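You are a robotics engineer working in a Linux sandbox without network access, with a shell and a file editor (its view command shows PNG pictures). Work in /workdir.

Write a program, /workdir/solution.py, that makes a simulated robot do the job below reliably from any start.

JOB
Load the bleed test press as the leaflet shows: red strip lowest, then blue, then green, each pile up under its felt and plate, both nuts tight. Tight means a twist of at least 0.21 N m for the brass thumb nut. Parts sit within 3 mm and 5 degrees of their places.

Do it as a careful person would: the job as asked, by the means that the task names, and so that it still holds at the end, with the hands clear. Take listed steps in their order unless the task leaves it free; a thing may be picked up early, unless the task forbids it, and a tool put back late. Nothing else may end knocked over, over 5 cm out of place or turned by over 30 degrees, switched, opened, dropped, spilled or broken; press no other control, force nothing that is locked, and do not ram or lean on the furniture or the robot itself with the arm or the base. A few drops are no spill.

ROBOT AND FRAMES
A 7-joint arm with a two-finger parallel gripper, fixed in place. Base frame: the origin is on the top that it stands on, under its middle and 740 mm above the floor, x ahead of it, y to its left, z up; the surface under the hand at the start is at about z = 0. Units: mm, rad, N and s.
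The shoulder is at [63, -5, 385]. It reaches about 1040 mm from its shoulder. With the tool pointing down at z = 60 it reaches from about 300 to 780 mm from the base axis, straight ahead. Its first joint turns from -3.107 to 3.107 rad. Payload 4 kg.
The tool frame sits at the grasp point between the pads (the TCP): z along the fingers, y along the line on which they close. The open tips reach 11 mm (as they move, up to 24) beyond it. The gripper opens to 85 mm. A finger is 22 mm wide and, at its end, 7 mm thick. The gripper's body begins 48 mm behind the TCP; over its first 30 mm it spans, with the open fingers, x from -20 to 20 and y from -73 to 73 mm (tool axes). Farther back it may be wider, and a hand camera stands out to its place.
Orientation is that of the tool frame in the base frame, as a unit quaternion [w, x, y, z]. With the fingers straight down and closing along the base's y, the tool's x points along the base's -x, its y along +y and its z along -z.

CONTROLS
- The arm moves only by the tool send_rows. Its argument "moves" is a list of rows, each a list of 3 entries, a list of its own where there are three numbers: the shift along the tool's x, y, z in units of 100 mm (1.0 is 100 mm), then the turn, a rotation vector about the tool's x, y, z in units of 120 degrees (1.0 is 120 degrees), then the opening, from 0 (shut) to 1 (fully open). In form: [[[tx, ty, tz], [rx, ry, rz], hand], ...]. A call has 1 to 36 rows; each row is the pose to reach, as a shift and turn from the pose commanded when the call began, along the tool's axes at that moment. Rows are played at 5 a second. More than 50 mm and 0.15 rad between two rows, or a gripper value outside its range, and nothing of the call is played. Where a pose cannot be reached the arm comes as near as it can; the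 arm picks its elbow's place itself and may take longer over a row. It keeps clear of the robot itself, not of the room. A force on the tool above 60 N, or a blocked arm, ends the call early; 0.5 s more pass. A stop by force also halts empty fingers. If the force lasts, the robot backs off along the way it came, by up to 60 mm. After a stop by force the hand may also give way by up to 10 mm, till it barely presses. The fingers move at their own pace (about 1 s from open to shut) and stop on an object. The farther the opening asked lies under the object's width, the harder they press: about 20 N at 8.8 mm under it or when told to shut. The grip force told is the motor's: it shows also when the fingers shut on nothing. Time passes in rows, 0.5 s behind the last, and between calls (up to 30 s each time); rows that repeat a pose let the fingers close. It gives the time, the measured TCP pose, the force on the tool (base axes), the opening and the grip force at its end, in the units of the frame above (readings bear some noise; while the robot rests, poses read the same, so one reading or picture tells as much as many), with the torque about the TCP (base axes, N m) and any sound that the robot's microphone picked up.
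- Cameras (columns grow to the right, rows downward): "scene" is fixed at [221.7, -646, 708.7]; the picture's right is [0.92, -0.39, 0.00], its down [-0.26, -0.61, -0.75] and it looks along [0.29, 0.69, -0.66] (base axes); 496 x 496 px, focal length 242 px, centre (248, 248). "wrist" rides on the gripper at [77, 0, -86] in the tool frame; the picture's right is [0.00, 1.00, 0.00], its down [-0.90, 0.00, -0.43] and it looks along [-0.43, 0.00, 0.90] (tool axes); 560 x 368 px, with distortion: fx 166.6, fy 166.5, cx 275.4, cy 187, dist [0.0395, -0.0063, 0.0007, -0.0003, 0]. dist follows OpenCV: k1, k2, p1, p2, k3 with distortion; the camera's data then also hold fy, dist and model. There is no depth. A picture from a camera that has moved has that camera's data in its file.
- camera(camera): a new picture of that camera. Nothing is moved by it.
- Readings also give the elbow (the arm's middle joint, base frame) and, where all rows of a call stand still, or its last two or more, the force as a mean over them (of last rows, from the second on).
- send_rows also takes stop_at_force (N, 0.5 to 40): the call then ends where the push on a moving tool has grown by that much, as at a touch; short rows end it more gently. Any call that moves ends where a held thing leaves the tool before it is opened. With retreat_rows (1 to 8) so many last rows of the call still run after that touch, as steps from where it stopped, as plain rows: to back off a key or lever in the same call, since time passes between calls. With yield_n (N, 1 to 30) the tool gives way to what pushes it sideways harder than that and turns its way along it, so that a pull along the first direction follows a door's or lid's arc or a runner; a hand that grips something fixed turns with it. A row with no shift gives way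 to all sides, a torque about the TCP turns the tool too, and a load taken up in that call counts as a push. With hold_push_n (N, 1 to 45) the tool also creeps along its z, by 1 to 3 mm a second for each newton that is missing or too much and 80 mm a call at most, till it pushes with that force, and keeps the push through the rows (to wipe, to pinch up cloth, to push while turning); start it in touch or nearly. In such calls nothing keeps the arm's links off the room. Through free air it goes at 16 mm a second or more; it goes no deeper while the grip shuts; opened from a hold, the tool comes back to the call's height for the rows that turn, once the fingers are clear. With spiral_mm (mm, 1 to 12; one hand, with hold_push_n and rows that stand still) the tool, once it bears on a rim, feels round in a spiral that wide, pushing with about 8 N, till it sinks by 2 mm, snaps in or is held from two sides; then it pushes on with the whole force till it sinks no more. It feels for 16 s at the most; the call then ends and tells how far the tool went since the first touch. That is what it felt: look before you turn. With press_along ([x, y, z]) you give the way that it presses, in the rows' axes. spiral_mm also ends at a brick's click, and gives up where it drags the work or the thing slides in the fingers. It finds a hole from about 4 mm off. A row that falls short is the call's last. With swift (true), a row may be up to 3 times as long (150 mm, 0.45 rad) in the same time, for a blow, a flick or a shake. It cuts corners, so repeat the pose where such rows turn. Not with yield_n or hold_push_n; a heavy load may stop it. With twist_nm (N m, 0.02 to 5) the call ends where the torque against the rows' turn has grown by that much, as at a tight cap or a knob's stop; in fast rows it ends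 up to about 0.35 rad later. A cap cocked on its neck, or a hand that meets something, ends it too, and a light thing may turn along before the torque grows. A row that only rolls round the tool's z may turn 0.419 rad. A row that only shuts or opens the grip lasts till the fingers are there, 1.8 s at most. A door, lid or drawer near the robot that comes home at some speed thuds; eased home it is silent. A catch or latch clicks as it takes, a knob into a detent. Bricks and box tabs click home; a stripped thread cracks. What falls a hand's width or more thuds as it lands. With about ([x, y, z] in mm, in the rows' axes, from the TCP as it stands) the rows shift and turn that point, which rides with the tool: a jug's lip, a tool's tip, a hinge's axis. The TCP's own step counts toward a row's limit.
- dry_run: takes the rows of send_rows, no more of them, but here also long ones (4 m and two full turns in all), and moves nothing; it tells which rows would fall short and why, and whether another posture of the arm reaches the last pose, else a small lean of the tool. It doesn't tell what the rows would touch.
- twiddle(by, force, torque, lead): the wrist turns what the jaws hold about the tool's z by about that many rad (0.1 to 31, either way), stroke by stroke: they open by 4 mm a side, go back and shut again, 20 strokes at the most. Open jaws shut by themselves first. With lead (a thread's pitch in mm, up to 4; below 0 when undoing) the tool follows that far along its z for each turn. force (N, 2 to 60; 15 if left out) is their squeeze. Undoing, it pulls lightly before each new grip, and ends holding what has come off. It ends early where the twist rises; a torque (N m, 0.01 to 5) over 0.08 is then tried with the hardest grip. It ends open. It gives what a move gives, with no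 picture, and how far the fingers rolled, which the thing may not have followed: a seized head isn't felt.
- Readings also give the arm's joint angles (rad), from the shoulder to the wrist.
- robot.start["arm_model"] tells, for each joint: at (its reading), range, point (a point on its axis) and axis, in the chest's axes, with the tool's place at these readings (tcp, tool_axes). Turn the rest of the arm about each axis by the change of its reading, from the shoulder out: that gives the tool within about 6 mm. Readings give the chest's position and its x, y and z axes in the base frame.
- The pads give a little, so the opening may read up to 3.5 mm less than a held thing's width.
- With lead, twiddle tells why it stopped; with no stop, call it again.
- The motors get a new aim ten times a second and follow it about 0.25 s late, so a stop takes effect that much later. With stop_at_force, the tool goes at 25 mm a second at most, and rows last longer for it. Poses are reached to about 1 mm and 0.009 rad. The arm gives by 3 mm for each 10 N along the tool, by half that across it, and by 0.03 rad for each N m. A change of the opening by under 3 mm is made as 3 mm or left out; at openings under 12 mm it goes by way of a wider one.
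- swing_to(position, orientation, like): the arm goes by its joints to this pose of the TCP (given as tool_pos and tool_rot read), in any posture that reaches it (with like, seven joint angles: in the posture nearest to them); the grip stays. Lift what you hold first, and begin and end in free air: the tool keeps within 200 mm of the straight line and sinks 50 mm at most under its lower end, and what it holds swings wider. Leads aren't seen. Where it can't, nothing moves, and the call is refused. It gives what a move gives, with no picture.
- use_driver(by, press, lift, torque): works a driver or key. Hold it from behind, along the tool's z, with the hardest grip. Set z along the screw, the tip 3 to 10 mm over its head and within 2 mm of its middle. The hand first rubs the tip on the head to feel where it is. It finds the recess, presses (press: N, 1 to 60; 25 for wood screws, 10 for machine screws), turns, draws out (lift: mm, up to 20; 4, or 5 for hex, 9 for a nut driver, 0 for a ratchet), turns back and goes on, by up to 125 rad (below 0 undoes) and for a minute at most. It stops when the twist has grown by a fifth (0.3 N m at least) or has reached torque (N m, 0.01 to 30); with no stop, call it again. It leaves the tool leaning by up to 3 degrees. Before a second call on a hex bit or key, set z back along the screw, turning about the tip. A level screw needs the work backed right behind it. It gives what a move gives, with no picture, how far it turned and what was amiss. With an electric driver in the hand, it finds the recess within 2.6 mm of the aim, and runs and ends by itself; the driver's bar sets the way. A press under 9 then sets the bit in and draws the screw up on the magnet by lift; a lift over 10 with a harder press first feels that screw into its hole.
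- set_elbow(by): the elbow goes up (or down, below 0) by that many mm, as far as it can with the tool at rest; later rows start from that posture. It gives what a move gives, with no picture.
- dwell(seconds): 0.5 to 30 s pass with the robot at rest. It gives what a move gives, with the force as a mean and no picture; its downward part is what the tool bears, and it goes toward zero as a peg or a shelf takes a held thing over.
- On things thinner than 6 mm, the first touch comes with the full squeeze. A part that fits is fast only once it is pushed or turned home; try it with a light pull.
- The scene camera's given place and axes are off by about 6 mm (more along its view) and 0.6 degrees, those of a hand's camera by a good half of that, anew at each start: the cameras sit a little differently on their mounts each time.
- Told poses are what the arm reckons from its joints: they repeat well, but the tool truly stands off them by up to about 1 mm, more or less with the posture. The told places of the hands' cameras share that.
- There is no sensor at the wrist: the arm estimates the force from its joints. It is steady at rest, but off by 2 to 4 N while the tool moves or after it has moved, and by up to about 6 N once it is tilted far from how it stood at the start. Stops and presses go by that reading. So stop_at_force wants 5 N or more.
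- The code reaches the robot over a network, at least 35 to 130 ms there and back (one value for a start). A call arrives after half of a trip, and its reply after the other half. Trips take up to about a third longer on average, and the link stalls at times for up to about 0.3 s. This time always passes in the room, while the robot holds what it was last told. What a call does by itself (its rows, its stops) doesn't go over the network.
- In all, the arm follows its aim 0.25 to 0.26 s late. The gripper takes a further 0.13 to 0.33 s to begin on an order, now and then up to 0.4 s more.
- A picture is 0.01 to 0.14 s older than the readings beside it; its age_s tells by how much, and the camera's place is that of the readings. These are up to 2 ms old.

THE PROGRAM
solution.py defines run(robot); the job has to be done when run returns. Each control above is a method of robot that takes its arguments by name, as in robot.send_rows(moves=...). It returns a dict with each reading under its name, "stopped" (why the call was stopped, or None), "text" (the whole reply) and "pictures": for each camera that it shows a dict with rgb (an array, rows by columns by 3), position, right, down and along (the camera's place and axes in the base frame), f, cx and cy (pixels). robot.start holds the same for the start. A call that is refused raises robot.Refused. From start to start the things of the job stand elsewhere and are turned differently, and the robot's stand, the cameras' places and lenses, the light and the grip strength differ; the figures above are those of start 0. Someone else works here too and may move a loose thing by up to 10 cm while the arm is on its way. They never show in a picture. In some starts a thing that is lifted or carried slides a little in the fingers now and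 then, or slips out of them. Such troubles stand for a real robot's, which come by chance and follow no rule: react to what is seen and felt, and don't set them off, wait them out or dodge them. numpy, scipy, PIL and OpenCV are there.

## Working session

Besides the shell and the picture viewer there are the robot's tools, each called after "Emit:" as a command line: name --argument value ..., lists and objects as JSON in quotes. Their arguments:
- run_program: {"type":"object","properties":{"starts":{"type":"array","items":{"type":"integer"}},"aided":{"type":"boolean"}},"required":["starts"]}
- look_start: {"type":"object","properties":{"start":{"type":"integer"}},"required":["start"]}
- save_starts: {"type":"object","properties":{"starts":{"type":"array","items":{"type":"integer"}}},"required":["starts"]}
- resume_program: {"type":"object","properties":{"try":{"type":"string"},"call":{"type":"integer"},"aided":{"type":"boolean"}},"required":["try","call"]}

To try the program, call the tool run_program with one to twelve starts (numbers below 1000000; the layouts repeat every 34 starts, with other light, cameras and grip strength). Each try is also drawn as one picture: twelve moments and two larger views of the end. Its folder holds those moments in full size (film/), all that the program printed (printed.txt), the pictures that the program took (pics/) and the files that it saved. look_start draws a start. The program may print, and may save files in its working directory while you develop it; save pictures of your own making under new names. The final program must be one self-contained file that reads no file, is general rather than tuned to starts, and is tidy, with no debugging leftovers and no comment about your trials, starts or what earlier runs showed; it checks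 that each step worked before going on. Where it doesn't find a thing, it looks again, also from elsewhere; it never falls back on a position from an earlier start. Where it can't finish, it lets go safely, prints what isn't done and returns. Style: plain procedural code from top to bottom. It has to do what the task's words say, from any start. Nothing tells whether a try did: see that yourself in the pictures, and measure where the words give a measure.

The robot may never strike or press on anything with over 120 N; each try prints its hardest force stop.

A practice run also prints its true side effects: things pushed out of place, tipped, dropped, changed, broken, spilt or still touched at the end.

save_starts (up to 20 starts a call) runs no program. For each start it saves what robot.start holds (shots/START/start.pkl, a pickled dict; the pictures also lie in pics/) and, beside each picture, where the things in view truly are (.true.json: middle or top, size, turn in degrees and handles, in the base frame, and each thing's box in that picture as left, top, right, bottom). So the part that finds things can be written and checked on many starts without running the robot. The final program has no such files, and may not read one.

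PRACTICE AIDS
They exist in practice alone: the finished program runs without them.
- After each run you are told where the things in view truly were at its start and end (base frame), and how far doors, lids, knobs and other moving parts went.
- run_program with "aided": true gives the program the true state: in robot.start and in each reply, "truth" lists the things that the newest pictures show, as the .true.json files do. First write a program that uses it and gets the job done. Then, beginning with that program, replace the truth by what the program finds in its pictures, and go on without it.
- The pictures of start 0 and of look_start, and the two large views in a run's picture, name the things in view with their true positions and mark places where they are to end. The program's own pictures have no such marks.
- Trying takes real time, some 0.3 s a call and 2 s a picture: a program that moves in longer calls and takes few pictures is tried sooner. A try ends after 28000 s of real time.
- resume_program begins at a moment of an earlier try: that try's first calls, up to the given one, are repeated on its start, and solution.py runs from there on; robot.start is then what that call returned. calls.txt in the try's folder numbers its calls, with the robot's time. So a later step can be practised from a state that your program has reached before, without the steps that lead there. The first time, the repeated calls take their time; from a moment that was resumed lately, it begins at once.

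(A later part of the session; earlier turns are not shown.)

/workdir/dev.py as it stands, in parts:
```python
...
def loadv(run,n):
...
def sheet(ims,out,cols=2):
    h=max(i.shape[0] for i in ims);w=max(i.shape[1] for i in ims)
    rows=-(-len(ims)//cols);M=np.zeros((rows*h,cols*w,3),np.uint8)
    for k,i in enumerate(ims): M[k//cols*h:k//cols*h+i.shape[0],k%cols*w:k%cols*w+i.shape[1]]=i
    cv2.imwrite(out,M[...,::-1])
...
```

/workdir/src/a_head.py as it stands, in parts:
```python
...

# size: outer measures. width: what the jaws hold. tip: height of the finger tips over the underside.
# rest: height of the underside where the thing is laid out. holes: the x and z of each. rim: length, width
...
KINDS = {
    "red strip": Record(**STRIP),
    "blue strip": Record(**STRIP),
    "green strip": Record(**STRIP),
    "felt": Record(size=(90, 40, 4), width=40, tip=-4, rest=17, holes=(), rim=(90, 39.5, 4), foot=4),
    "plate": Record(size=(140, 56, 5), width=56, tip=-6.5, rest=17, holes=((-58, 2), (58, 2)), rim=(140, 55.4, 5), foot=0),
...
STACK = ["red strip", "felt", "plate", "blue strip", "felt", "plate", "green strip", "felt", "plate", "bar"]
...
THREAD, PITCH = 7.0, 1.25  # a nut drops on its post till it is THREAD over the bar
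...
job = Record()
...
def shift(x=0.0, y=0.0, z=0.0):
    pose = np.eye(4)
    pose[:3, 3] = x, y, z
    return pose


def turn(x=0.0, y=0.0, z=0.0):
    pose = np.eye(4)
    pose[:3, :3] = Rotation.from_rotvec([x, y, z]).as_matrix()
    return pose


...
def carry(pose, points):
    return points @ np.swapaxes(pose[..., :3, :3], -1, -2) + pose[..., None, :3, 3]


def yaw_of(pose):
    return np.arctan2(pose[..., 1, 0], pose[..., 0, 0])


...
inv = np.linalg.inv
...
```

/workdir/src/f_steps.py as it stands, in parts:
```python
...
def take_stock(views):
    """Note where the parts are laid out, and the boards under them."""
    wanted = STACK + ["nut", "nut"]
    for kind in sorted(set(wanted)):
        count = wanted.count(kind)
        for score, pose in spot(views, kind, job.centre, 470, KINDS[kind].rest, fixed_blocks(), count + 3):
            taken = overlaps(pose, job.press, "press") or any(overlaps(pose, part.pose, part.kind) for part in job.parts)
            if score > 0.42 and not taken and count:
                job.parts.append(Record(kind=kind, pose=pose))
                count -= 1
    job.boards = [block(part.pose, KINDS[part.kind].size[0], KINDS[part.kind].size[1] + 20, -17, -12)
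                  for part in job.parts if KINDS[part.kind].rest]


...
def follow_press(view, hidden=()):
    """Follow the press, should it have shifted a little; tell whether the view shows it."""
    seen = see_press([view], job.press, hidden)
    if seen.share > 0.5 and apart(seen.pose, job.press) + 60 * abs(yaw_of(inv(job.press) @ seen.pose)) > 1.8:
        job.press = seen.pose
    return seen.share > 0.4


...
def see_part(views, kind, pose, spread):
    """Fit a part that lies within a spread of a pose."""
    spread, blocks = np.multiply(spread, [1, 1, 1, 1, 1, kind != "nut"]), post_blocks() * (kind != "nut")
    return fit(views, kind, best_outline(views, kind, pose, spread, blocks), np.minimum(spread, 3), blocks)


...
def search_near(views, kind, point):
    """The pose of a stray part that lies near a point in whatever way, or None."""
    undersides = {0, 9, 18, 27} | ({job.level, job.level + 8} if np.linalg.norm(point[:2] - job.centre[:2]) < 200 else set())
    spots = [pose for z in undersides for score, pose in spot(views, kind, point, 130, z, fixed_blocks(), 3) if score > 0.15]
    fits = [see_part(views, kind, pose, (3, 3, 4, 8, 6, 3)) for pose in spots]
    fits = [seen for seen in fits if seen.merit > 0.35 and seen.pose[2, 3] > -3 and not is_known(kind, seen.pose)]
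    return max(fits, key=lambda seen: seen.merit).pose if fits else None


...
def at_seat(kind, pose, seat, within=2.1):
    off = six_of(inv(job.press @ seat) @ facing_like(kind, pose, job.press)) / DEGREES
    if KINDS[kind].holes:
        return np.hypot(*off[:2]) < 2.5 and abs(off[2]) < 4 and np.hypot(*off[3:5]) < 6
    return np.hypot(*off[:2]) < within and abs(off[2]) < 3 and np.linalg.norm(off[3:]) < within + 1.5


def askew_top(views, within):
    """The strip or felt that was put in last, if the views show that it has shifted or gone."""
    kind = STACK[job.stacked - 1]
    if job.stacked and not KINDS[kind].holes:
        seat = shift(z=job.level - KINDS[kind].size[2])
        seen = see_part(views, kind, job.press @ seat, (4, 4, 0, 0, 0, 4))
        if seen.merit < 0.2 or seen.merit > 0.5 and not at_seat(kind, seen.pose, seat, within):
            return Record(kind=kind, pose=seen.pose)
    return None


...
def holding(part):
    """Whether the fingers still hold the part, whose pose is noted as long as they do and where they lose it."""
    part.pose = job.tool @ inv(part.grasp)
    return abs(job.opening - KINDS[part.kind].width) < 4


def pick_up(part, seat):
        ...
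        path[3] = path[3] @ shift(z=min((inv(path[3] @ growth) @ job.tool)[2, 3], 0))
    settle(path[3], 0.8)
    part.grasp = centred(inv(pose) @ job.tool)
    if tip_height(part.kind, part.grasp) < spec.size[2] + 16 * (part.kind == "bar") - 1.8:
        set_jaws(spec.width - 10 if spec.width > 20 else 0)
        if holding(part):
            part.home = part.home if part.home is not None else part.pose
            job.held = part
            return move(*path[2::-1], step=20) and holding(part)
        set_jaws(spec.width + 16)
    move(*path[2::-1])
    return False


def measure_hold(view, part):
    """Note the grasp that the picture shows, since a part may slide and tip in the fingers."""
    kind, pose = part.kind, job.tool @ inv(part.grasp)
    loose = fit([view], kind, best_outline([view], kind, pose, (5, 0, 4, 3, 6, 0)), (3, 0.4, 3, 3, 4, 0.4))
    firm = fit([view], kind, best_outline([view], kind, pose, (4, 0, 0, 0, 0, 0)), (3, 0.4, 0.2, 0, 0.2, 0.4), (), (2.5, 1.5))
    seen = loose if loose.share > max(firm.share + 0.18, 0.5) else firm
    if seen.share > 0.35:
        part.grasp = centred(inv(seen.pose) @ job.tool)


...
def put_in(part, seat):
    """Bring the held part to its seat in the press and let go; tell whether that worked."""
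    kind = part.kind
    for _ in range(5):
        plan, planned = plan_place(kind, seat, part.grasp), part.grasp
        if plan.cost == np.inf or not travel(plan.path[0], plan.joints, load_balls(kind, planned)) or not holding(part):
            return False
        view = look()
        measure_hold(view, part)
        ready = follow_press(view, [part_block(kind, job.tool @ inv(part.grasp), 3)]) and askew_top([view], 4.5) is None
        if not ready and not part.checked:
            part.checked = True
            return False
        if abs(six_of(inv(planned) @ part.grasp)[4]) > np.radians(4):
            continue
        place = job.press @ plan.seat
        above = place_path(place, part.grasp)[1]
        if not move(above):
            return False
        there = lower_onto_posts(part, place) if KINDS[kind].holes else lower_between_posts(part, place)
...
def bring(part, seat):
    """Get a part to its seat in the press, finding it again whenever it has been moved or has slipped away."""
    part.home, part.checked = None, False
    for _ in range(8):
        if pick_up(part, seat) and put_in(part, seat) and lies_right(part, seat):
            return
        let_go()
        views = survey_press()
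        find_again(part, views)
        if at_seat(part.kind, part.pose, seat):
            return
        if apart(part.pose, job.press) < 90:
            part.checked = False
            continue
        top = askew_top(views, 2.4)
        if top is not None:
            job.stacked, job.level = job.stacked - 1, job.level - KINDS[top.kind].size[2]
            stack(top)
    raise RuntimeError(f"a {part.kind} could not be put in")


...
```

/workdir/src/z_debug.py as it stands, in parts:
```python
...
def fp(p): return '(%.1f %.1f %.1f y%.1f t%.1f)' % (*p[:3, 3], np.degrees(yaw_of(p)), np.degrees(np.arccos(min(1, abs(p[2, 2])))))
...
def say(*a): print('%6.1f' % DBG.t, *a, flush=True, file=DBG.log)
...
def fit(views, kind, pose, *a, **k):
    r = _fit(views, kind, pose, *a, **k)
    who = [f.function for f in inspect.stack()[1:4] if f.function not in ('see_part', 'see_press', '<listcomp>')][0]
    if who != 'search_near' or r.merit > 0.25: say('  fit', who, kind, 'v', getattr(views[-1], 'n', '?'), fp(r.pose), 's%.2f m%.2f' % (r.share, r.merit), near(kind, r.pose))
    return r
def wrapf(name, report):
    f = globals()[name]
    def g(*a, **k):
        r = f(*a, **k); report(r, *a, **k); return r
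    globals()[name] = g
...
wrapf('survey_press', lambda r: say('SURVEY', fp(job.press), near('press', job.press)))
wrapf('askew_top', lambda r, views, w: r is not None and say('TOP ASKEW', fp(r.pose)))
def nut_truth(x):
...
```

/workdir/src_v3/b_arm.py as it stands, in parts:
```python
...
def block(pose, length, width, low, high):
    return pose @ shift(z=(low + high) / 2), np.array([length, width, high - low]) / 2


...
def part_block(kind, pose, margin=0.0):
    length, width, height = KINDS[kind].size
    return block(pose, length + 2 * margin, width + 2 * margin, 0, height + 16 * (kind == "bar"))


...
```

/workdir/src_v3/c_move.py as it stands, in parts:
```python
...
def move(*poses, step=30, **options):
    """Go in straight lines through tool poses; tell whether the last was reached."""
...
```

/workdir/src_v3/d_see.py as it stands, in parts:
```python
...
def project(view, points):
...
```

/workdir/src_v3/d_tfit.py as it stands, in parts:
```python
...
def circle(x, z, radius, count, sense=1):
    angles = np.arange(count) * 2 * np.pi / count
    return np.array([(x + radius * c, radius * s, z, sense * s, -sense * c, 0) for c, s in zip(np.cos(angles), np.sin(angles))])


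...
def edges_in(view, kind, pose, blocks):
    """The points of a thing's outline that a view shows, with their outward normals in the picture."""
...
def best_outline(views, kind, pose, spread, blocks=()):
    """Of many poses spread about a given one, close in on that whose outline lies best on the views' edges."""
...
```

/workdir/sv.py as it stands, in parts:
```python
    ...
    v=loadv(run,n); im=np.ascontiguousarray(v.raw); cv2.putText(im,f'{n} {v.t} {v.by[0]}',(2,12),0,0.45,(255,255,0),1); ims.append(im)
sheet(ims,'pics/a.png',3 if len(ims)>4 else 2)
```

```bash
cd /workdir && cat sv.py; python3 - <<'EOF'
from dev import *
ims=[]
for s,n in ((8,43),(11,32),(11,43),(12,43)):
    v=loadv((21,s),n)
    part=job.held
    hid=[part_block(part.kind, job.tool @ inv(part.grasp), 3)]
    stack = [block(job.press, 142, 56, 19, job.level)] * (job.stacked > 2) + [block(job.press, 92, 42, 19, job.level)] * (job.stacked > 0)
    e=edges_in(v,'press',job.press,stack+hid)
    im=cv2.resize(np.ascontiguousarray(v.raw),None,fx=1.5,fy=1.5,interpolation=cv2.INTER_CUBIC)
    for p in project(v,carry(job.press,e.points)): cv2.circle(im,tuple(((p+.5)*1.5).astype(int)),2,(255,255,0),-1)
    print(s,n,job.stacked,np.bincount(e.sides.astype(int),minlength=4), np.degrees(np.arcsin(-part.grasp[0,2])), part.grasp[0,3])
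    ims.append(im)
sheet(ims,'pics/a.png')
EOF
```

```text
# sv.py run start n n n : sheet of views
from dev import *
run=(int(sys.argv[1]),int(sys.argv[2]))
ims=[]
for n in map(int,sys.argv[3:]):
    v=loadv(run,n); im=np.ascontiguousarray(v.raw); cv2.putText(im,f'{n} {v.t} {v.by[0]}',(2,12),0,0.45,(255,255,0),1); ims.append(im)
sheet(ims,'pics/a.png',3 if len(ims)>4 else 2)
8 43 8 [5 0 0 2] -35.85780519016152 -26.817890456639248
11 32 5 [0 0 1 8] 3.6015757097742154 1.924153812053305
11 43 5 [0 0 1 8] 4.4558238917476185 1.6013564057280405
12 43 8 [0 2 4 0] -35.71936954124207 -11.142225412800258
```

View /workdir/pics/a.png

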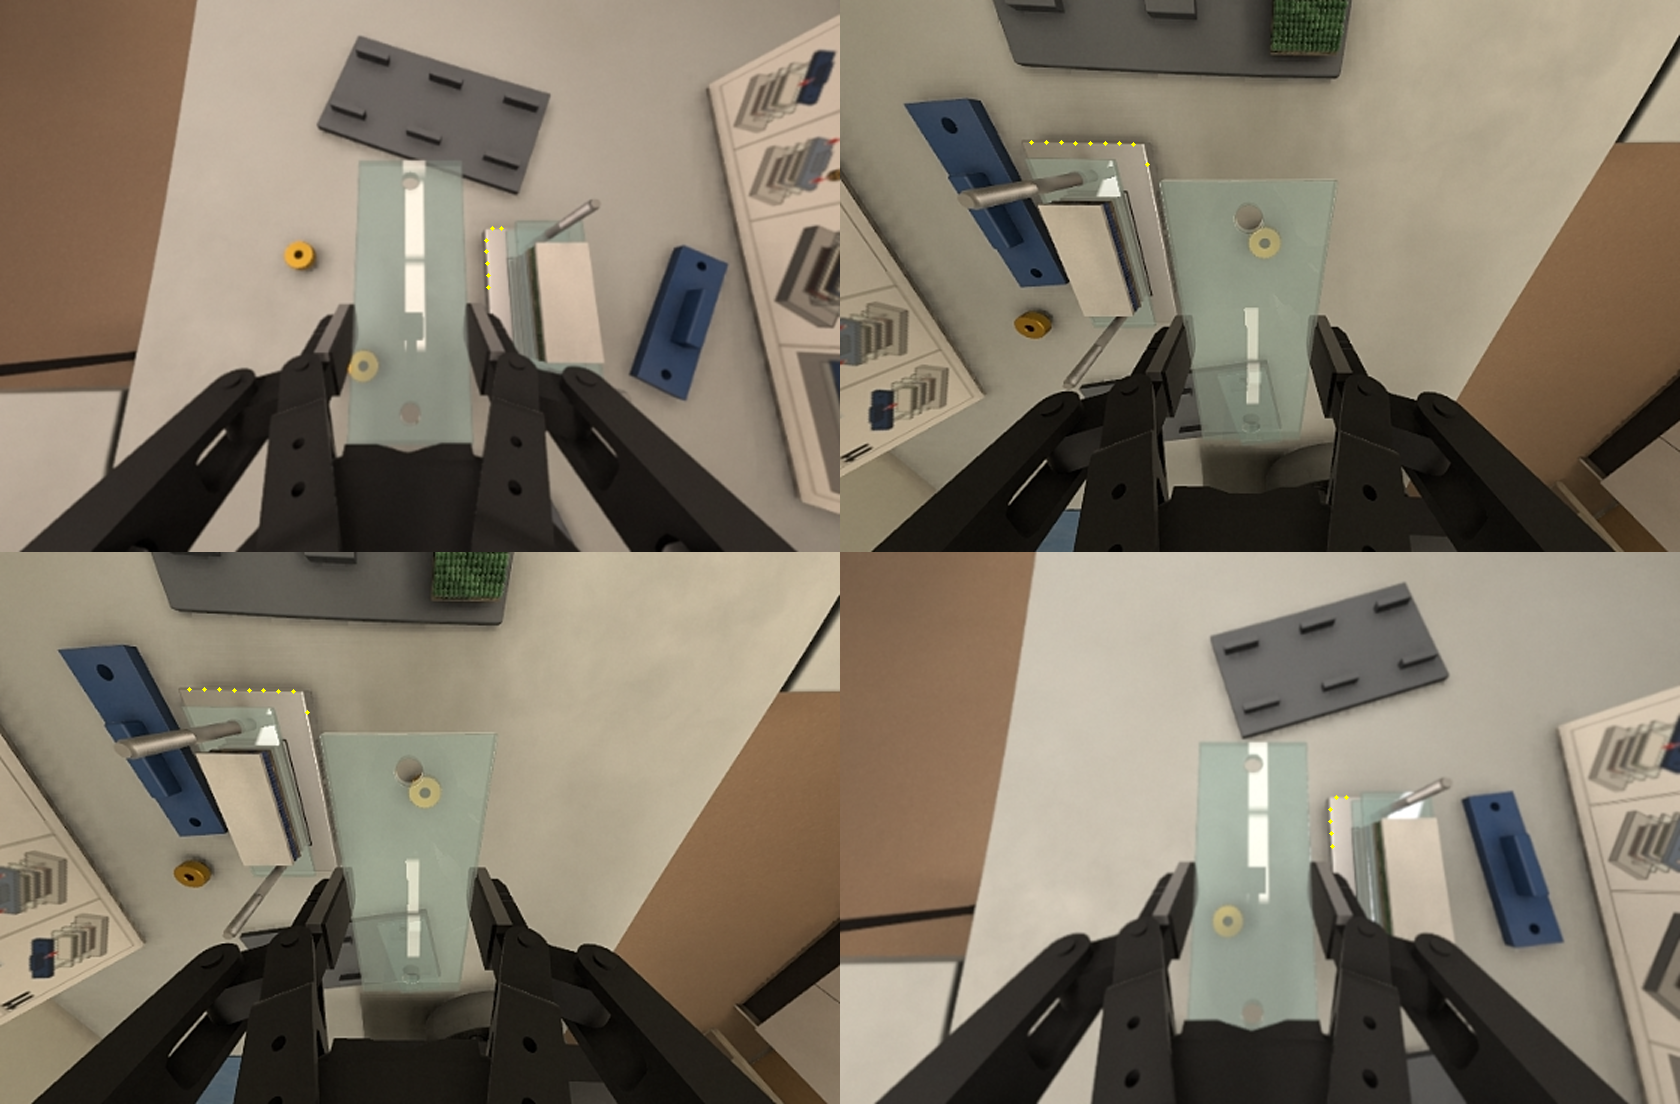

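```bash
cd /workdir && python3 - <<'EOF'
import re
p='src/f_steps.py'; s=open(p).read()
def rep(a,b):
    global s
    assert s.count(a)==1,(s.count(a),a); s=s.replace(a,b)
rep('''    return max(fits, key=lambda seen: seen.merit).pose if fits else None
''','''    if not fits:
        return None
    leaning = max(fits, key=lambda seen: seen.merit)
    bed = min((0, BOARD, RAILS, job.level + THREAD * (kind == "nut")), key=lambda z: abs(z - leaning.pose[2, 3]))
    flat = see_part(views, kind, shift(*leaning.pose[:2, 3], bed) @ turn(z=yaw_of(leaning.pose)), (2, 2, 0, 0, 0, 2))
    return flat.pose if flat.merit > max(leaning.merit - 0.15, 0.35) else leaning.pose
''')
rep('''def askew_top(views, within):
    """The strip or felt that was put in last, if the views show that it has shifted or gone."""
    kind = STACK[job.stacked - 1]
    if job.stacked and not KINDS[kind].holes:
        seat = shift(z=job.level - KINDS[kind].size[2])
        seen = see_part(views, kind, job.press @ seat, (4, 4, 0, 0, 0, 4))
        if seen.merit < 0.2 or seen.merit > 0.5 and not at_seat(kind, seen.pose, seat, within):
            return Record(kind=kind, pose=seen.pose)
    return None
''','''def see_top(views, within):
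    """The part that was put in last, with whether it is seen to lie straight or to have strayed; the posts hold a plate."""
    kind = STACK[job.stacked - 1]
    if KINDS[kind].holes:
        return Record(straight=False, strayed=False)
    seat = shift(z=job.level - KINDS[kind].size[2])
    seen = see_part(views, kind, job.press @ seat, (4, 4, 0, 0, 0, 4))
    straight = seen.merit > 0.5 and at_seat(kind, seen.pose, seat, within)
    return Record(kind=kind, pose=seen.pose, straight=straight, strayed=not straight and not 0.2 < seen.merit <= 0.5)
''')
rep('''        ready = follow_press(view, [part_block(kind, job.tool @ inv(part.grasp), 3)]) and askew_top([view], 4.5) is None
        if not ready and not part.checked:
''','''        shown = follow_press(view, [part_block(kind, job.tool @ inv(part.grasp), 3)])
        top = see_top([view], 4.5 if shown else 3)
        if not (part.checked or top.straight or shown and not top.strayed):
''')
rep('''        top = askew_top(views, 2.4)
        if top is not None:
''','''        top = see_top(views, 2.4)
        if top.strayed:
''')
rep('''            return move(*path[2::-1], step=20) and holding(part)
''','''            return (move(*path[2::-1], step=20) or move(path[0])) and holding(part)
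''')
rep('''    firm = fit([view], kind, best_outline([view], kind, pose, (4, 0, 0, 0, 0, 0)), (3, 0.4, 0.2, 0, 0.2, 0.4), (), (2.5, 1.5))
    seen = loose if loose.share > max(firm.share + 0.18, 0.5) else firm
''','''    sunk = fit([view], kind, best_outline([view], kind, pose, (0, 0, 3, 1, 4, 0)), (0.6, 0.4, 2, 1, 3, 0.4))
    seen = loose if loose.share > max(sunk.share + 0.18, 0.5) else sunk
''')
rep('''KINDS[part.kind].size[1] + 20, -17, -12)''','''KINDS[part.kind].size[1] + 20, -RAILS, BOARD - RAILS)''')
open(p,'w').write(s)
p='src/a_head.py'; s=open(p).read()
rep('''rim=(90, 39.5, 4), foot=4)''','''rim=(90, 39.5, 4), foot=1.5)''')
rep('''# size: outer''','''BOARD, RAILS = 5, 17  # the heights of the boards, and of the rails on them that the flat parts lie on
# size: outer''')
s=s.replace('rest=17','rest=RAILS')
open(p,'w').write(s)
p='src/z_debug.py'; s=open(p).read()
rep('''wrapf('askew_top', lambda r, views, w: r is not None and say('TOP ASKEW', fp(r.pose)))''','''wrapf('see_top', lambda r, views, w: r.strayed and say('TOP ASKEW', fp(r.pose)))''')
open(p,'w').write(s)
EOF
sed -i 's/,{k:round(float(v),1) for k,v in r\[.job.\]\[.nutted.\].items()})/)/' nuts.py; tail -2 nuts.py; ./build.sh
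```

```text
        B=[(t['centre'][2],t['tilt']) for t in T if 'bar' in t['name']]
        print(n,r['t'],r['by'][0][:9],r['by'][2][:8],pr[0]['centre'][:2],pr[0]['yaw'],N,B)
1274 solution.py
```

Emit:
run_program --starts '[0,1,3,9,11,15,16,17,19,20,21,22]' --aided true

```text
start 0: the program ran to its end; ended at 1191 s after 606 calls; force stops 0; side effects: none; picture: runs/025_start0/film.png
truly, at the start (base frame, mm): red carpet strip middle [624.0, 146.0, 23.0], turned -11.0 degrees; white felt pad middle [731.0, 46.0, 19.0], turned -11.0 degrees; clear press plate middle [220.0, 160.0, 20.0], turned 21.0 degrees; blue carpet strip middle [639.0, 223.0, 23.0], turned -11.0 degrees; white felt pad middle [746.0, 123.0, 19.0], turned -11.0 degrees; clear press plate middle [188.0, 244.0, 20.0], turned 21.0 degrees; green carpet strip middle [610.0, 70.0, 23.0], turned -11.0 degrees; white felt pad middle [761.0, 200.0, 19.0], turned -11.0 degrees; clear press plate middle [156.0, 328.0, 20.0], turned 21.0 degrees; blue pressure bar middle [398.0, 330.0, 13.0], turned -9.0 degrees; brass thumb nut middle [350.0, 113.0, 8.0], turned 126.0 degrees; brass thumb nut middle [351.0, -50.0, 8.0], turned 64.0 degrees; leaflet middle [473.0, 505.0, 133.0], turned 3.0 degrees; bleed test press middle [430.0, 200.0, 55.0], turned 0.0 degrees; plate board middle [188.0, 244.0, 9.0], turned 21.0 degrees; specimen board middle [685.0, 135.0, 9.0], turned -11.0 degrees
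truly, at the end (base frame, mm): red carpet strip middle [430.0, 201.0, 23.0], turned 0.0 degrees; white felt pad middle [429.0, 200.0, 31.0], turned 0.0 degrees; clear press plate middle [430.0, 200.0, 75.0], turned 0.0 degrees; blue carpet strip middle [431.0, 199.0, 43.0], turned 0.0 degrees; clear press plate middle [429.0, 200.0, 55.0], turned 1.0 degrees; green carpet strip middle [429.0, 201.0, 63.0], turned 0.0 degrees; clear press plate middle [429.0, 200.0, 35.0], turned 0.0 degrees; blue pressure bar middle [430.0, 200.0, 91.0], turned 0.0 degrees; brass thumb nut middle [488.0, 200.0, 96.0], turned 46.0 degrees; brass thumb nut middle [372.0, 200.0, 96.0], turned 13.0 degrees; bleed test press middle [430.0, 200.0, 55.0], turned 0.0 degrees; plate board middle [188.0, 244.0, 9.0], turned 21.0 degrees; leaflet middle [473.0, 505.0, 133.0], turned 3.0 degrees; specimen board middle [685.0, 135.0, 9.0], turned -11.0 degrees
The press is loaded and both nuts are tight.
t=1191 red strip@139

start 1: the program ran to its end; ended at 820 s after 381 calls; force stops 0; side effects: none; picture: runs/025_start1/film.png
truly, at the start (base frame, mm): red carpet strip middle [555.0, 307.0, 23.0], turned -6.0 degrees; white felt pad middle [670.0, 217.0, 19.0], turned -6.0 degrees; clear press plate middle [169.0, 204.0, 20.0], turned 0.0 degrees; blue carpet strip middle [563.0, 385.0, 23.0], turned -6.0 degrees; white felt pad middle [678.0, 294.0, 19.0], turned -6.0 degrees; clear press plate middle [168.0, 294.0, 20.0], turned 0.0 degrees; green carpet strip middle [547.0, 230.0, 23.0], turned -6.0 degrees; white felt pad middle [686.0, 372.0, 19.0], turned -6.0 degrees; clear press plate middle [168.0, 384.0, 20.0], turned 0.0 degrees; blue pressure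 bar middle [342.0, 367.0, 13.0], turned -17.0 degrees; brass thumb nut middle [483.0, -11.0, 8.0], turned -37.0 degrees; brass thumb nut middle [288.0, 101.0, 8.0], turned -80.0 degrees; leaflet middle [411.0, 548.0, 133.0], turned -3.0 degrees; plate board middle [168.0, 294.0, 9.0], turned 0.0 degrees; bleed test press middle [380.0, 250.0, 55.0], turned 0.0 degrees
truly, at the end (base frame, mm): red carpet strip middle [380.0, 249.0, 24.0], turned 0.0 degrees; white felt pad middle [670.0, 217.0, 19.0], turned -6.0 degrees; clear press plate middle [169.0, 204.0, 20.0], turned 0.0 degrees; blue carpet strip middle [563.0, 385.0, 23.0], turned -6.0 degrees; white felt pad middle [678.0, 294.0, 19.0], turned -6.0 degrees; clear press plate middle [168.0, 294.0, 20.0], turned 0.0 degrees; green carpet strip middle [547.0, 230.0, 23.0], turned -6.0 degrees; white felt pad middle [686.0, 372.0, 19.0], turned -6.0 degrees; clear press plate middle [168.0, 384.0, 20.0], turned 0.0 degrees; blue pressure bar middle [342.0, 367.0, 13.0], turned -17.0 degrees; brass thumb nut middle [483.0, -11.0, 8.0], turned -37.0 degrees; brass thumb nut middle [288.0, 101.0, 8.0], turned -80.0 degrees; specimen board middle [616.0, 301.0, 9.0], turned -6.0 degrees; bleed test press middle [380.0, 250.0, 55.0], turned 0.0 degrees; leaflet middle [411.0, 548.0, 133.0], turned -3.0 degrees
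Not done: felt, plate, blue strip, felt, plate, green strip, felt, plate, bar, tightening the nuts. Reason: a felt could not be put in.
t=819 felt@194 felt@285 felt@372 felt@460 felt@547 felt@638 felt@725 felt@813

start 3: the program ran to its end; ended at 2302 s after 1180 calls; force stops 0; side effects: none; picture: runs/025_start3/film.png
truly, at the start (base frame, mm): red carpet strip middle [626.0, 109.0, 23.0], turned 3.0 degrees; white felt pad middle [754.0, 38.0, 19.0], turned 3.0 degrees; clear press plate middle [201.0, 20.0, 20.0], turned 5.0 degrees; blue carpet strip middle [622.0, 187.0, 23.0], turned 3.0 degrees; white felt pad middle [750.0, 115.0, 19.0], turned 3.0 degrees; clear press plate middle [194.0, 110.0, 20.0], turned 5.0 degrees; green carpet strip middle [630.0, 31.0, 23.0], turned 3.0 degrees; white felt pad middle [746.0, 193.0, 19.0], turned 3.0 degrees; clear press plate middle [187.0, 200.0, 20.0], turned 5.0 degrees; blue pressure bar middle [424.0, 274.0, 13.0], turned -147.0 degrees; brass thumb nut middle [323.0, 15.0, 8.0], turned -2.0 degrees; brass thumb nut middle [393.0, 56.0, 8.0], turned 7.0 degrees; leaflet middle [443.0, 455.0, 133.0], turned -1.0 degrees; bleed test press middle [430.0, 150.0, 55.0], turned 0.0 degrees; plate board middle [194.0, 110.0, 9.0], turned 5.0 degrees
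truly, at the end (base frame, mm): red carpet strip middle [429.0, 150.0, 24.0], turned 0.0 degrees; clear press plate middle [430.0, 150.0, 78.0], turned 0.0 degrees; blue carpet strip middle [431.0, 150.0, 43.0], turned 0.0 degrees; white felt pad middle [430.0, 150.0, 51.0], turned 0.0 degrees; clear press plate middle [430.0, 150.0, 55.0], turned 0.0 degrees; green carpet strip middle [431.0, 149.0, 63.0], turned 0.0 degrees; white felt pad middle [435.0, 149.0, 71.0], turned -1.0 degrees; clear press plate middle [430.0, 150.0, 35.0], turned 0.0 degrees; blue pressure bar middle [430.0, 151.0, 93.0], turned 179.0 degrees; brass thumb nut middle [372.0, 150.0, 95.0], turned 178.0 degrees; brass thumb nut middle [488.0, 150.0, 102.0], turned -15.0 degrees; bleed test press middle [430.0, 150.0, 55.0], turned 0.0 degrees; plate board middle [194.0, 110.0, 9.0], turned 5.0 degrees; leaflet middle [443.0, 455.0, 133.0], turned -1.0 degrees; specimen board middle [688.0, 112.0, 9.0], turned 3.0 degrees
Not done: tightening the nuts. Reason: the nuts did not come tight.
t=2302 nut@513 nut@800

start 9: the program ran to its end; ended at 1208 s after 636 calls; force stops 0; side effects: none; picture: runs/025_start9/film.png
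truly, at the start (base frame, mm): red carpet strip middle [641.0, 176.0, 23.0], turned 8.0 degrees; white felt pad middle [775.0, 116.0, 19.0], turned 8.0 degrees; clear press plate middle [207.0, 40.0, 20.0], turned -7.0 degrees; blue carpet strip middle [630.0, 253.0, 23.0], turned 8.0 degrees; white felt pad middle [764.0, 193.0, 19.0], turned 8.0 degrees; clear press plate middle [219.0, 129.0, 20.0], turned -7.0 degrees; green carpet strip middle [652.0, 98.0, 23.0], turned 8.0 degrees; white felt pad middle [753.0, 270.0, 19.0], turned 8.0 degrees; clear press plate middle [230.0, 218.0, 20.0], turned -7.0 degrees; blue pressure bar middle [405.0, 264.0, 13.0], turned 2.0 degrees; brass thumb nut middle [610.0, -93.0, 8.0], turned -30.0 degrees; brass thumb nut middle [440.0, 26.0, 8.0], turned -108.0 degrees; leaflet middle [489.0, 425.0, 133.0], turned -1.0 degrees; plate board middle [219.0, 129.0, 9.0], turned -7.0 degrees; bleed test press middle [430.0, 150.0, 55.0], turned 0.0 degrees
truly, at the end (base frame, mm): red carpet strip middle [430.0, 151.0, 23.0], turned 0.0 degrees; white felt pad middle [430.0, 151.0, 31.0], turned 0.0 degrees; clear press plate middle [430.0, 150.0, 75.0], turned 0.0 degrees; blue carpet strip middle [432.0, 150.0, 43.0], turned 0.0 degrees; clear press plate middle [430.0, 150.0, 55.0], turned 0.0 degrees; green carpet strip middle [430.0, 150.0, 63.0], turned 0.0 degrees; white felt pad middle [430.0, 150.0, 51.0], turned 0.0 degrees; clear press plate middle [430.0, 150.0, 35.0], turned 0.0 degrees; blue pressure bar middle [430.0, 150.0, 90.0], turned 0.0 degrees; brass thumb nut middle [373.0, 150.0, 95.0], turned -90.0 degrees; brass thumb nut middle [489.0, 150.0, 95.0], turned 131.0 degrees; bleed test press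 middle [431.0, 150.0, 55.0], turned 0.0 degrees; plate board middle [219.0, 129.0, 9.0], turned -7.0 degrees; leaflet middle [489.0, 425.0, 133.0], turned -1.0 degrees; specimen board middle [703.0, 184.0, 9.0], turned 8.0 degrees
The press is loaded and both nuts are tight.
t=1208

start 11: the program ran to its end; ended at 1336 s after 676 calls; force stops 0; side effects: none; picture: runs/025_start11/film.png
truly, at the start (base frame, mm): red carpet strip middle [602.0, 177.0, 23.0], turned -2.0 degrees; white felt pad middle [724.0, 96.0, 19.0], turned -2.0 degrees; clear press plate middle [212.0, 133.0, 20.0], turned 10.0 degrees; blue carpet strip middle [605.0, 255.0, 23.0], turned -2.0 degrees; white felt pad middle [726.0, 174.0, 19.0], turned -2.0 degrees; clear press plate middle [195.0, 221.0, 20.0], turned 10.0 degrees; green carpet strip middle [600.0, 99.0, 23.0], turned -2.0 degrees; white felt pad middle [728.0, 252.0, 19.0], turned -2.0 degrees; clear press plate middle [179.0, 310.0, 20.0], turned 10.0 degrees; blue pressure bar middle [460.0, 338.0, 13.0], turned 4.0 degrees; brass thumb nut middle [435.0, 121.0, 8.0], turned 178.0 degrees; brass thumb nut middle [342.0, 360.0, 8.0], turned -155.0 degrees; bleed test press middle [430.0, 250.0, 55.0], turned 0.0 degrees; specimen board middle [664.0, 176.0, 9.0], turned -2.0 degrees; leaflet middle [440.0, 550.0, 133.0], turned -5.0 degrees
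truly, at the end (base frame, mm): clear press plate middle [430.0, 250.0, 75.0], turned 0.0 degrees; clear press plate middle [429.0, 251.0, 55.0], turned 0.0 degrees; green carpet strip middle [431.0, 251.0, 63.0], turned 0.0 degrees; clear press plate middle [430.0, 250.0, 35.0], turned 0.0 degrees; blue pressure bar middle [429.0, 250.0, 91.0], turned 0.0 degrees; brass thumb nut middle [372.0, 250.0, 96.0], turned 88.0 degrees; brass thumb nut middle [488.0, 250.0, 95.0], turned 74.0 degrees; bleed test press middle [430.0, 250.0, 55.0], turned 0.0 degrees; plate board middle [195.0, 221.0, 9.0], turned 10.0 degrees; leaflet middle [440.0, 550.0, 133.0], turned -5.0 degrees; specimen board middle [664.0, 176.0, 9.0], turned -2.0 degrees
The press is loaded and both nuts are tight.
t=1335

start 15: the program ran to its end; ended at 1060 s after 608 calls; force stops 0; side effects: none; picture: runs/025_start15/film.png
truly, at the start (base frame, mm): red carpet strip middle [548.0, 105.0, 23.0], turned -6.0 degrees; white felt pad middle [663.0, 15.0, 19.0], turned -6.0 degrees; clear press plate middle [189.0, 75.0, 20.0], turned -5.0 degrees; blue carpet strip middle [555.0, 182.0, 23.0], turned -6.0 degrees; white felt pad middle [671.0, 92.0, 19.0], turned -6.0 degrees; clear press plate middle [197.0, 165.0, 20.0], turned -5.0 degrees; green carpet strip middle [540.0, 27.0, 23.0], turned -6.0 degrees; white felt pad middle [679.0, 170.0, 19.0], turned -6.0 degrees; clear press plate middle [205.0, 254.0, 20.0], turned -5.0 degrees; blue pressure bar middle [371.0, 330.0, 13.0], turned -3.0 degrees; brass thumb nut middle [391.0, 46.0, 8.0], turned 25.0 degrees; brass thumb nut middle [408.0, 116.0, 8.0], turned -19.0 degrees; strip holder middle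 [578.0, -360.0, 33.0], turned -90.0 degrees; strip holder middle [636.0, -360.0, 33.0], turned -90.0 degrees; blue fade strip middle [578.0, -465.0, 56.0], turned -90.0 degrees; strip holder middle [694.0, -360.0, 33.0], turned -90.0 degrees
truly, at the end (base frame, mm): red carpet strip middle [379.0, 200.0, 23.0], turned 0.0 degrees; clear press plate middle [379.0, 200.0, 75.0], turned 0.0 degrees; white felt pad middle [380.0, 200.0, 51.0], turned 0.0 degrees; clear press plate middle [379.0, 200.0, 55.0], turned 1.0 degrees; green carpet strip middle [379.0, 200.0, 63.0], turned 0.0 degrees; clear press plate middle [379.0, 200.0, 35.0], turned 0.0 degrees; blue pressure bar middle [380.0, 201.0, 90.0], turned 0.0 degrees; brass thumb nut middle [438.0, 200.0, 95.0], turned -73.0 degrees; brass thumb nut middle [322.0, 200.0, 95.0], turned -48.0 degrees; bleed test press middle [380.0, 200.0, 55.0], turned 0.0 degrees; plate board middle [197.0, 165.0, 9.0], turned -5.0 degrees; leaflet middle [466.0, 494.0, 133.0], turned -7.0 degrees; specimen board middle [609.0, 99.0, 9.0], turned -6.0 degrees
The press is loaded and both nuts are tight.
t=1060

start 16: the program ran to its end; ended at 1018 s after 508 calls; force stops 0; side effects: none; picture: runs/025_start16/film.png
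truly, at the start (base frame, mm): red carpet strip middle [643.0, 238.0, 23.0], turned 0.0 degrees; white felt pad middle [766.0, 160.0, 19.0], turned 0.0 degrees; clear press plate middle [196.0, 93.0, 20.0], turned 2.0 degrees; blue carpet strip middle [643.0, 316.0, 23.0], turned 0.0 degrees; white felt pad middle [767.0, 238.0, 19.0], turned 0.0 degrees; clear press plate middle [192.0, 183.0, 20.0], turned 2.0 degrees; green carpet strip middle [642.0, 160.0, 23.0], turned 0.0 degrees; white felt pad middle [767.0, 316.0, 19.0], turned 0.0 degrees; clear press plate middle [189.0, 273.0, 20.0], turned 2.0 degrees; blue pressure bar middle [475.0, 303.0, 13.0], turned -3.0 degrees; brass thumb nut middle [435.0, 83.0, 8.0], turned -112.0 degrees; brass thumb nut middle [496.0, 37.0, 8.0], turned -166.0 degrees; bleed test press middle [430.0, 200.0, 55.0], turned 0.0 degrees; specimen board middle [705.0, 238.0, 9.0], turned 0.0 degrees; leaflet middle [325.0, 482.0, 133.0], turned -8.0 degrees; plate board middle [192.0, 183.0, 9.0], turned 2.0 degrees
truly, at the end (base frame, mm): red carpet strip middle [430.0, 200.0, 23.0], turned 0.0 degrees; white felt pad middle [431.0, 200.0, 31.0], turned 0.0 degrees; clear press plate middle [196.0, 93.0, 20.0], turned 2.0 degrees; blue carpet strip middle [431.0, 200.0, 43.0], turned 0.0 degrees; white felt pad middle [430.0, 199.0, 51.0], turned 0.0 degrees; clear press plate middle [431.0, 199.0, 55.0], turned 0.0 degrees; green carpet strip middle [429.0, 200.0, 63.0], turned 0.0 degrees; white felt pad middle [763.0, 274.0, 15.0], turned 12.0 degrees; clear press plate middle [431.0, 199.0, 35.0], turned 0.0 degrees; blue pressure bar middle [475.0, 303.0, 13.0], turned -3.0 degrees; brass thumb nut middle [435.0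, 83.0, 8.0], turned -112.0 degrees; brass thumb nut middle [496.0, 37.0, 8.0], turned -166.0 degrees; specimen board middle [705.0, 238.0, 9.0], turned 0.0 degrees; bleed test press middle [430.0, 200.0, 55.0], turned 0.0 degrees
Not done: felt, plate, bar, tightening the nuts. Reason: a felt could not be put in.
t=1018 felt@431 felt@522 felt@613 felt@704 felt@794 felt@878 felt@951 felt@1011

start 17: the program ran to its end; ended at 1111 s after 608 calls; force stops 0; side effects: none; picture: runs/025_start17/film.png
truly, at the start (base frame, mm): red carpet strip middle [652.0, 221.0, 23.0], turned -5.0 degrees; white felt pad middle [769.0, 133.0, 19.0], turned -5.0 degrees; clear press plate middle [242.0, 120.0, 20.0], turned 23.0 degrees; blue carpet strip middle [659.0, 299.0, 23.0], turned -5.0 degrees; white felt pad middle [775.0, 210.0, 19.0], turned -5.0 degrees; clear press plate middle [207.0, 204.0, 20.0], turned 23.0 degrees; green carpet strip middle [645.0, 143.0, 23.0], turned -5.0 degrees; white felt pad middle [782.0, 288.0, 19.0], turned -5.0 degrees; clear press plate middle [173.0, 287.0, 20.0], turned 23.0 degrees; blue pressure bar middle [459.0, 301.0, 13.0], turned 170.0 degrees; brass thumb nut middle [485.0, 113.0, 8.0], turned 164.0 degrees; brass thumb nut middle [343.0, -7.0, 8.0], turned 88.0 degrees; leaflet middle [409.0, 451.0, 133.0], turned 4.0 degrees; plate board middle [207.0, 204.0, 9.0], turned 23.0 degrees; bleed test press middle [430.0, 200.0, 55.0], turned 0.0 degrees
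truly, at the end (base frame, mm): red carpet strip middle [429.0, 200.0, 23.0], turned 0.0 degrees; clear press plate middle [429.0, 200.0, 75.0], turned 0.0 degrees; blue carpet strip middle [431.0, 199.0, 43.0], turned 0.0 degrees; white felt pad middle [429.0, 200.0, 51.0], turned 0.0 degrees; clear press plate middle [429.0, 199.0, 55.0], turned 0.0 degrees; green carpet strip middle [429.0, 200.0, 63.0], turned 0.0 degrees; clear press plate middle [429.0, 200.0, 35.0], turned 0.0 degrees; blue pressure bar middle [429.0, 200.0, 90.0], turned -180.0 degrees; brass thumb nut middle [372.0, 200.0, 95.0], turned 151.0 degrees; brass thumb nut middle [488.0, 200.0, 95.0], turned 16.0 degrees; bleed test press middle [430.0, 200.0, 55.0], turned 0.0 degrees; plate board middle [207.0, 204.0, 9.0], turned 23.0 degrees; leaflet middle [409.0, 451.0, 133.0], turned 4.0 degrees; specimen board middle [714.0, 216.0, 9.0], turned -5.0 degrees
The press is loaded and both nuts are tight.
t=1110

start 19: the program ran to its end; ended at 1163 s after 620 calls; force stops 0; side effects: none; picture: runs/025_start19/film.png
truly, at the start (base frame, mm): red carpet strip middle [605.0, 259.0, 23.0], turned 12.0 degrees; white felt pad middle [742.0, 209.0, 19.0], turned 12.0 degrees; clear press plate middle [222.0, 129.0, 20.0], turned 7.0 degrees; blue carpet strip middle [588.0, 336.0, 23.0], turned 12.0 degrees; white felt pad middle [726.0, 286.0, 19.0], turned 12.0 degrees; clear press plate middle [211.0, 218.0, 20.0], turned 7.0 degrees; green carpet strip middle [621.0, 183.0, 23.0], turned 12.0 degrees; white felt pad middle [709.0, 362.0, 19.0], turned 12.0 degrees; clear press plate middle [199.0, 308.0, 20.0], turned 7.0 degrees; blue pressure bar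 middle [381.0, 376.0, 13.0], turned 18.0 degrees; brass thumb nut middle [494.0, 126.0, 8.0], turned -48.0 degrees; brass thumb nut middle [343.0, 67.0, 8.0], turned 148.0 degrees; leaflet middle [442.0, 569.0, 133.0], turned 0.0 degrees; plate board middle [211.0, 218.0, 9.0], turned 7.0 degrees; bleed test press middle [430.0, 250.0, 55.0], turned 0.0 degrees
truly, at the end (base frame, mm): red carpet strip middle [429.0, 249.0, 23.0], turned 0.0 degrees; clear press plate middle [430.0, 251.0, 75.0], turned 0.0 degrees; blue carpet strip middle [430.0, 251.0, 43.0], turned 0.0 degrees; clear press plate middle [430.0, 250.0, 55.0], turned 0.0 degrees; green carpet strip middle [430.0, 250.0, 63.0], turned 0.0 degrees; clear press plate middle [430.0, 250.0, 35.0], turned 0.0 degrees; blue pressure bar middle [429.0, 251.0, 91.0], turned 0.0 degrees; brass thumb nut middle [372.0, 250.0, 96.0], turned -130.0 degrees; brass thumb nut middle [488.0, 250.0, 95.0], turned 72.0 degrees; bleed test press middle [430.0, 250.0, 55.0], turned 0.0 degrees; plate board middle [211.0, 218.0, 9.0], turned 7.0 degrees; leaflet middle [442.0, 569.0, 133.0], turned 0.0 degrees; specimen board middle [665.0, 273.0, 9.0], turned 12.0 degrees
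The press is loaded and both nuts are tight.
t=1163

start 20: the program ran to its end; ended at 1286 s after 644 calls; force stops 0; side effects: none; picture: runs/025_start20/film.png
truly, at the start (base frame, mm): red carpet strip middle [132.0, -642.0, 23.0], turned -114.0 degrees; white felt pad middle [10.0, -724.0, 19.0], turned -114.0 degrees; clear press plate middle [32.0, -250.0, 20.0], turned -86.0 degrees; blue carpet strip middle [203.0, -674.0, 23.0], turned -114.0 degrees; white felt pad middle [81.0, -756.0, 19.0], turned -114.0 degrees; clear press plate middle [122.0, -244.0, 20.0], turned -86.0 degrees; green carpet strip middle [61.0, -610.0, 23.0], turned -114.0 degrees; white felt pad middle [153.0, -788.0, 19.0], turned -114.0 degrees; clear press plate middle [212.0, -238.0, 20.0], turned -86.0 degrees; blue pressure bar middle [322.0, -452.0, 13.0], turned -75.0 degrees; brass thumb nut middle [103.0, -407.0, 8.0], turned -165.0 degrees; brass thumb nut middle [10.0, -487.0, 8.0], turned -175.0 degrees; strip holder middle [-360.0, -628.0, 33.0], turned -180.0 degrees; strip holder middle [-360.0, -686.0, 33.0], turned -180.0 degrees; blue fade strip middle [-465.0, -628.0, 56.0], turned -180.0 degrees
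truly, at the end (base frame, mm): clear press plate middle [200.0, -429.0, 75.0], turned -90.0 degrees; white felt pad middle [201.0, -430.0, 51.0], turned -89.0 degrees; clear press plate middle [201.0, -429.0, 55.0], turned -90.0 degrees; clear press plate middle [200.0, -429.0, 35.0], turned -89.0 degrees; blue pressure bar middle [200.0, -429.0, 91.0], turned -90.0 degrees; brass thumb nut middle [200.0, -488.0, 96.0], turned -159.0 degrees; brass thumb nut middle [200.0, -372.0, 95.0], turned 123.0 degrees; bleed test press middle [200.0, -430.0, 55.0], turned -90.0 degrees; specimen board middle [107.0, -699.0, 9.0], turned -114.0 degrees; leaflet middle [502.0, -465.0, 133.0], turned -94.0 degrees; plate board middle [122.0, -244.0, 9.0], turned -86.0 degrees
The press is loaded and both nuts are tight.
t=1286

start 21: the program ran to its end; ended at 1080 s after 591 calls; force stops 0; side effects: none; picture: runs/025_start21/film.png
truly, at the start (base frame, mm): red carpet strip middle [592.0, 131.0, 23.0], turned -6.0 degrees; white felt pad middle [707.0, 40.0, 19.0], turned -6.0 degrees; clear press plate middle [194.0, 88.0, 20.0], turned -7.0 degrees; blue carpet strip middle [601.0, 209.0, 23.0], turned -6.0 degrees; white felt pad middle [715.0, 117.0, 19.0], turned -6.0 degrees; clear press plate middle [205.0, 177.0, 20.0], turned -7.0 degrees; green carpet strip middle [583.0, 54.0, 23.0], turned -6.0 degrees; white felt pad middle [724.0, 195.0, 19.0], turned -6.0 degrees; clear press plate middle [216.0, 267.0, 20.0], turned -7.0 degrees; blue pressure bar middle [436.0, 252.0, 13.0], turned -19.0 degrees; brass thumb nut middle [388.0, 21.0, 8.0], turned 118.0 degrees; brass thumb nut middle [335.0, -25.0, 8.0], turned -177.0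 degrees; leaflet middle [277.0, 436.0, 133.0], turned 0.0 degrees; bleed test press middle [380.0, 150.0, 55.0], turned 0.0 degrees; plate board middle [205.0, 177.0, 9.0], turned -7.0 degrees
truly, at the end (base frame, mm): red carpet strip middle [379.0, 150.0, 23.0], turned 0.0 degrees; clear press plate middle [379.0, 150.0, 75.0], turned 0.0 degrees; blue carpet strip middle [380.0, 149.0, 43.0], turned 0.0 degrees; white felt pad middle [379.0, 150.0, 51.0], turned 0.0 degrees; clear press plate middle [379.0, 150.0, 55.0], turned -179.0 degrees; green carpet strip middle [380.0, 150.0, 63.0], turned 0.0 degrees; clear press plate middle [379.0, 150.0, 35.0], turned 0.0 degrees; blue pressure bar middle [380.0, 150.0, 90.0], turned 0.0 degrees; brass thumb nut middle [438.0, 150.0, 95.0], turned 52.0 degrees; brass thumb nut middle [322.0, 150.0, 95.0], turned 96.0 degrees; bleed test press middle [380.0, 150.0, 55.0], turned 0.0 degrees; plate board middle [205.0, 177.0, 9.0], turned -7.0 degrees; leaflet middle [277.0, 436.0, 133.0], turned 0.0 degrees; specimen board middle [654.0, 124.0, 9.0], turned -6.0 degrees
The press is loaded and both nuts are tight.
t=1079

start 22: the program ran to its end; ended at 1130 s after 610 calls; force stops 0; side effects: none; picture: runs/025_start22/film.png
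truly, at the start (base frame, mm): red carpet strip middle [640.0, 244.0, 23.0], turned 26.0 degrees; white felt pad middle [785.0, 229.0, 19.0], turned 26.0 degrees; clear press plate middle [183.0, 198.0, 20.0], turned 2.0 degrees; blue carpet strip middle [605.0, 314.0, 23.0], turned 26.0 degrees; white felt pad middle [751.0, 299.0, 19.0], turned 26.0 degrees; clear press plate middle [181.0, 288.0, 20.0], turned 2.0 degrees; green carpet strip middle [674.0, 174.0, 23.0], turned 26.0 degrees; white felt pad middle [717.0, 369.0, 19.0], turned 26.0 degrees; clear press plate middle [178.0, 378.0, 20.0], turned 2.0 degrees; blue pressure bar middle [383.0, 351.0, 13.0], turned -13.0 degrees; brass thumb nut middle [333.0, 67.0, 8.0], turned 133.0 degrees; brass thumb nut middle [305.0, 225.0, 8.0], turned 174.0 degrees; plate board middle [181.0, 288.0, 9.0], turned 2.0 degrees; leaflet middle [442.0, 541.0, 133.0], turned 2.0 degrees; bleed test press middle [430.0, 250.0, 55.0], turned 0.0 degrees
truly, at the end (base frame, mm): red carpet strip middle [430.0, 250.0, 23.0], turned 0.0 degrees; white felt pad middle [430.0, 249.0, 51.0], turned 0.0 degrees; clear press plate middle [429.0, 250.0, 75.0], turned 0.0 degrees; blue carpet strip middle [430.0, 250.0, 43.0], turned 0.0 degrees; clear press plate middle [429.0, 249.0, 35.0], turned 0.0 degrees; green carpet strip middle [430.0, 249.0, 63.0], turned 0.0 degrees; clear press plate middle [429.0, 250.0, 55.0], turned 0.0 degrees; blue pressure bar middle [430.0, 250.0, 91.0], turned 0.0 degrees; brass thumb nut middle [488.0, 250.0, 95.0], turned 67.0 degrees; brass thumb nut middle [372.0, 250.0, 95.0], turned 137.0 degrees; bleed test press middle [430.0, 250.0, 55.0], turned 0.0 degrees; plate board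 middle [181.0, 288.0, 9.0], turned 2.0 degrees; leaflet middle [442.0, 541.0, 133.0], turned 2.0 degrees; specimen board middle [695.0, 271.0, 9.0], turned 26.0 degrees
The press is loaded and both nuts are tight.
t=1129
```

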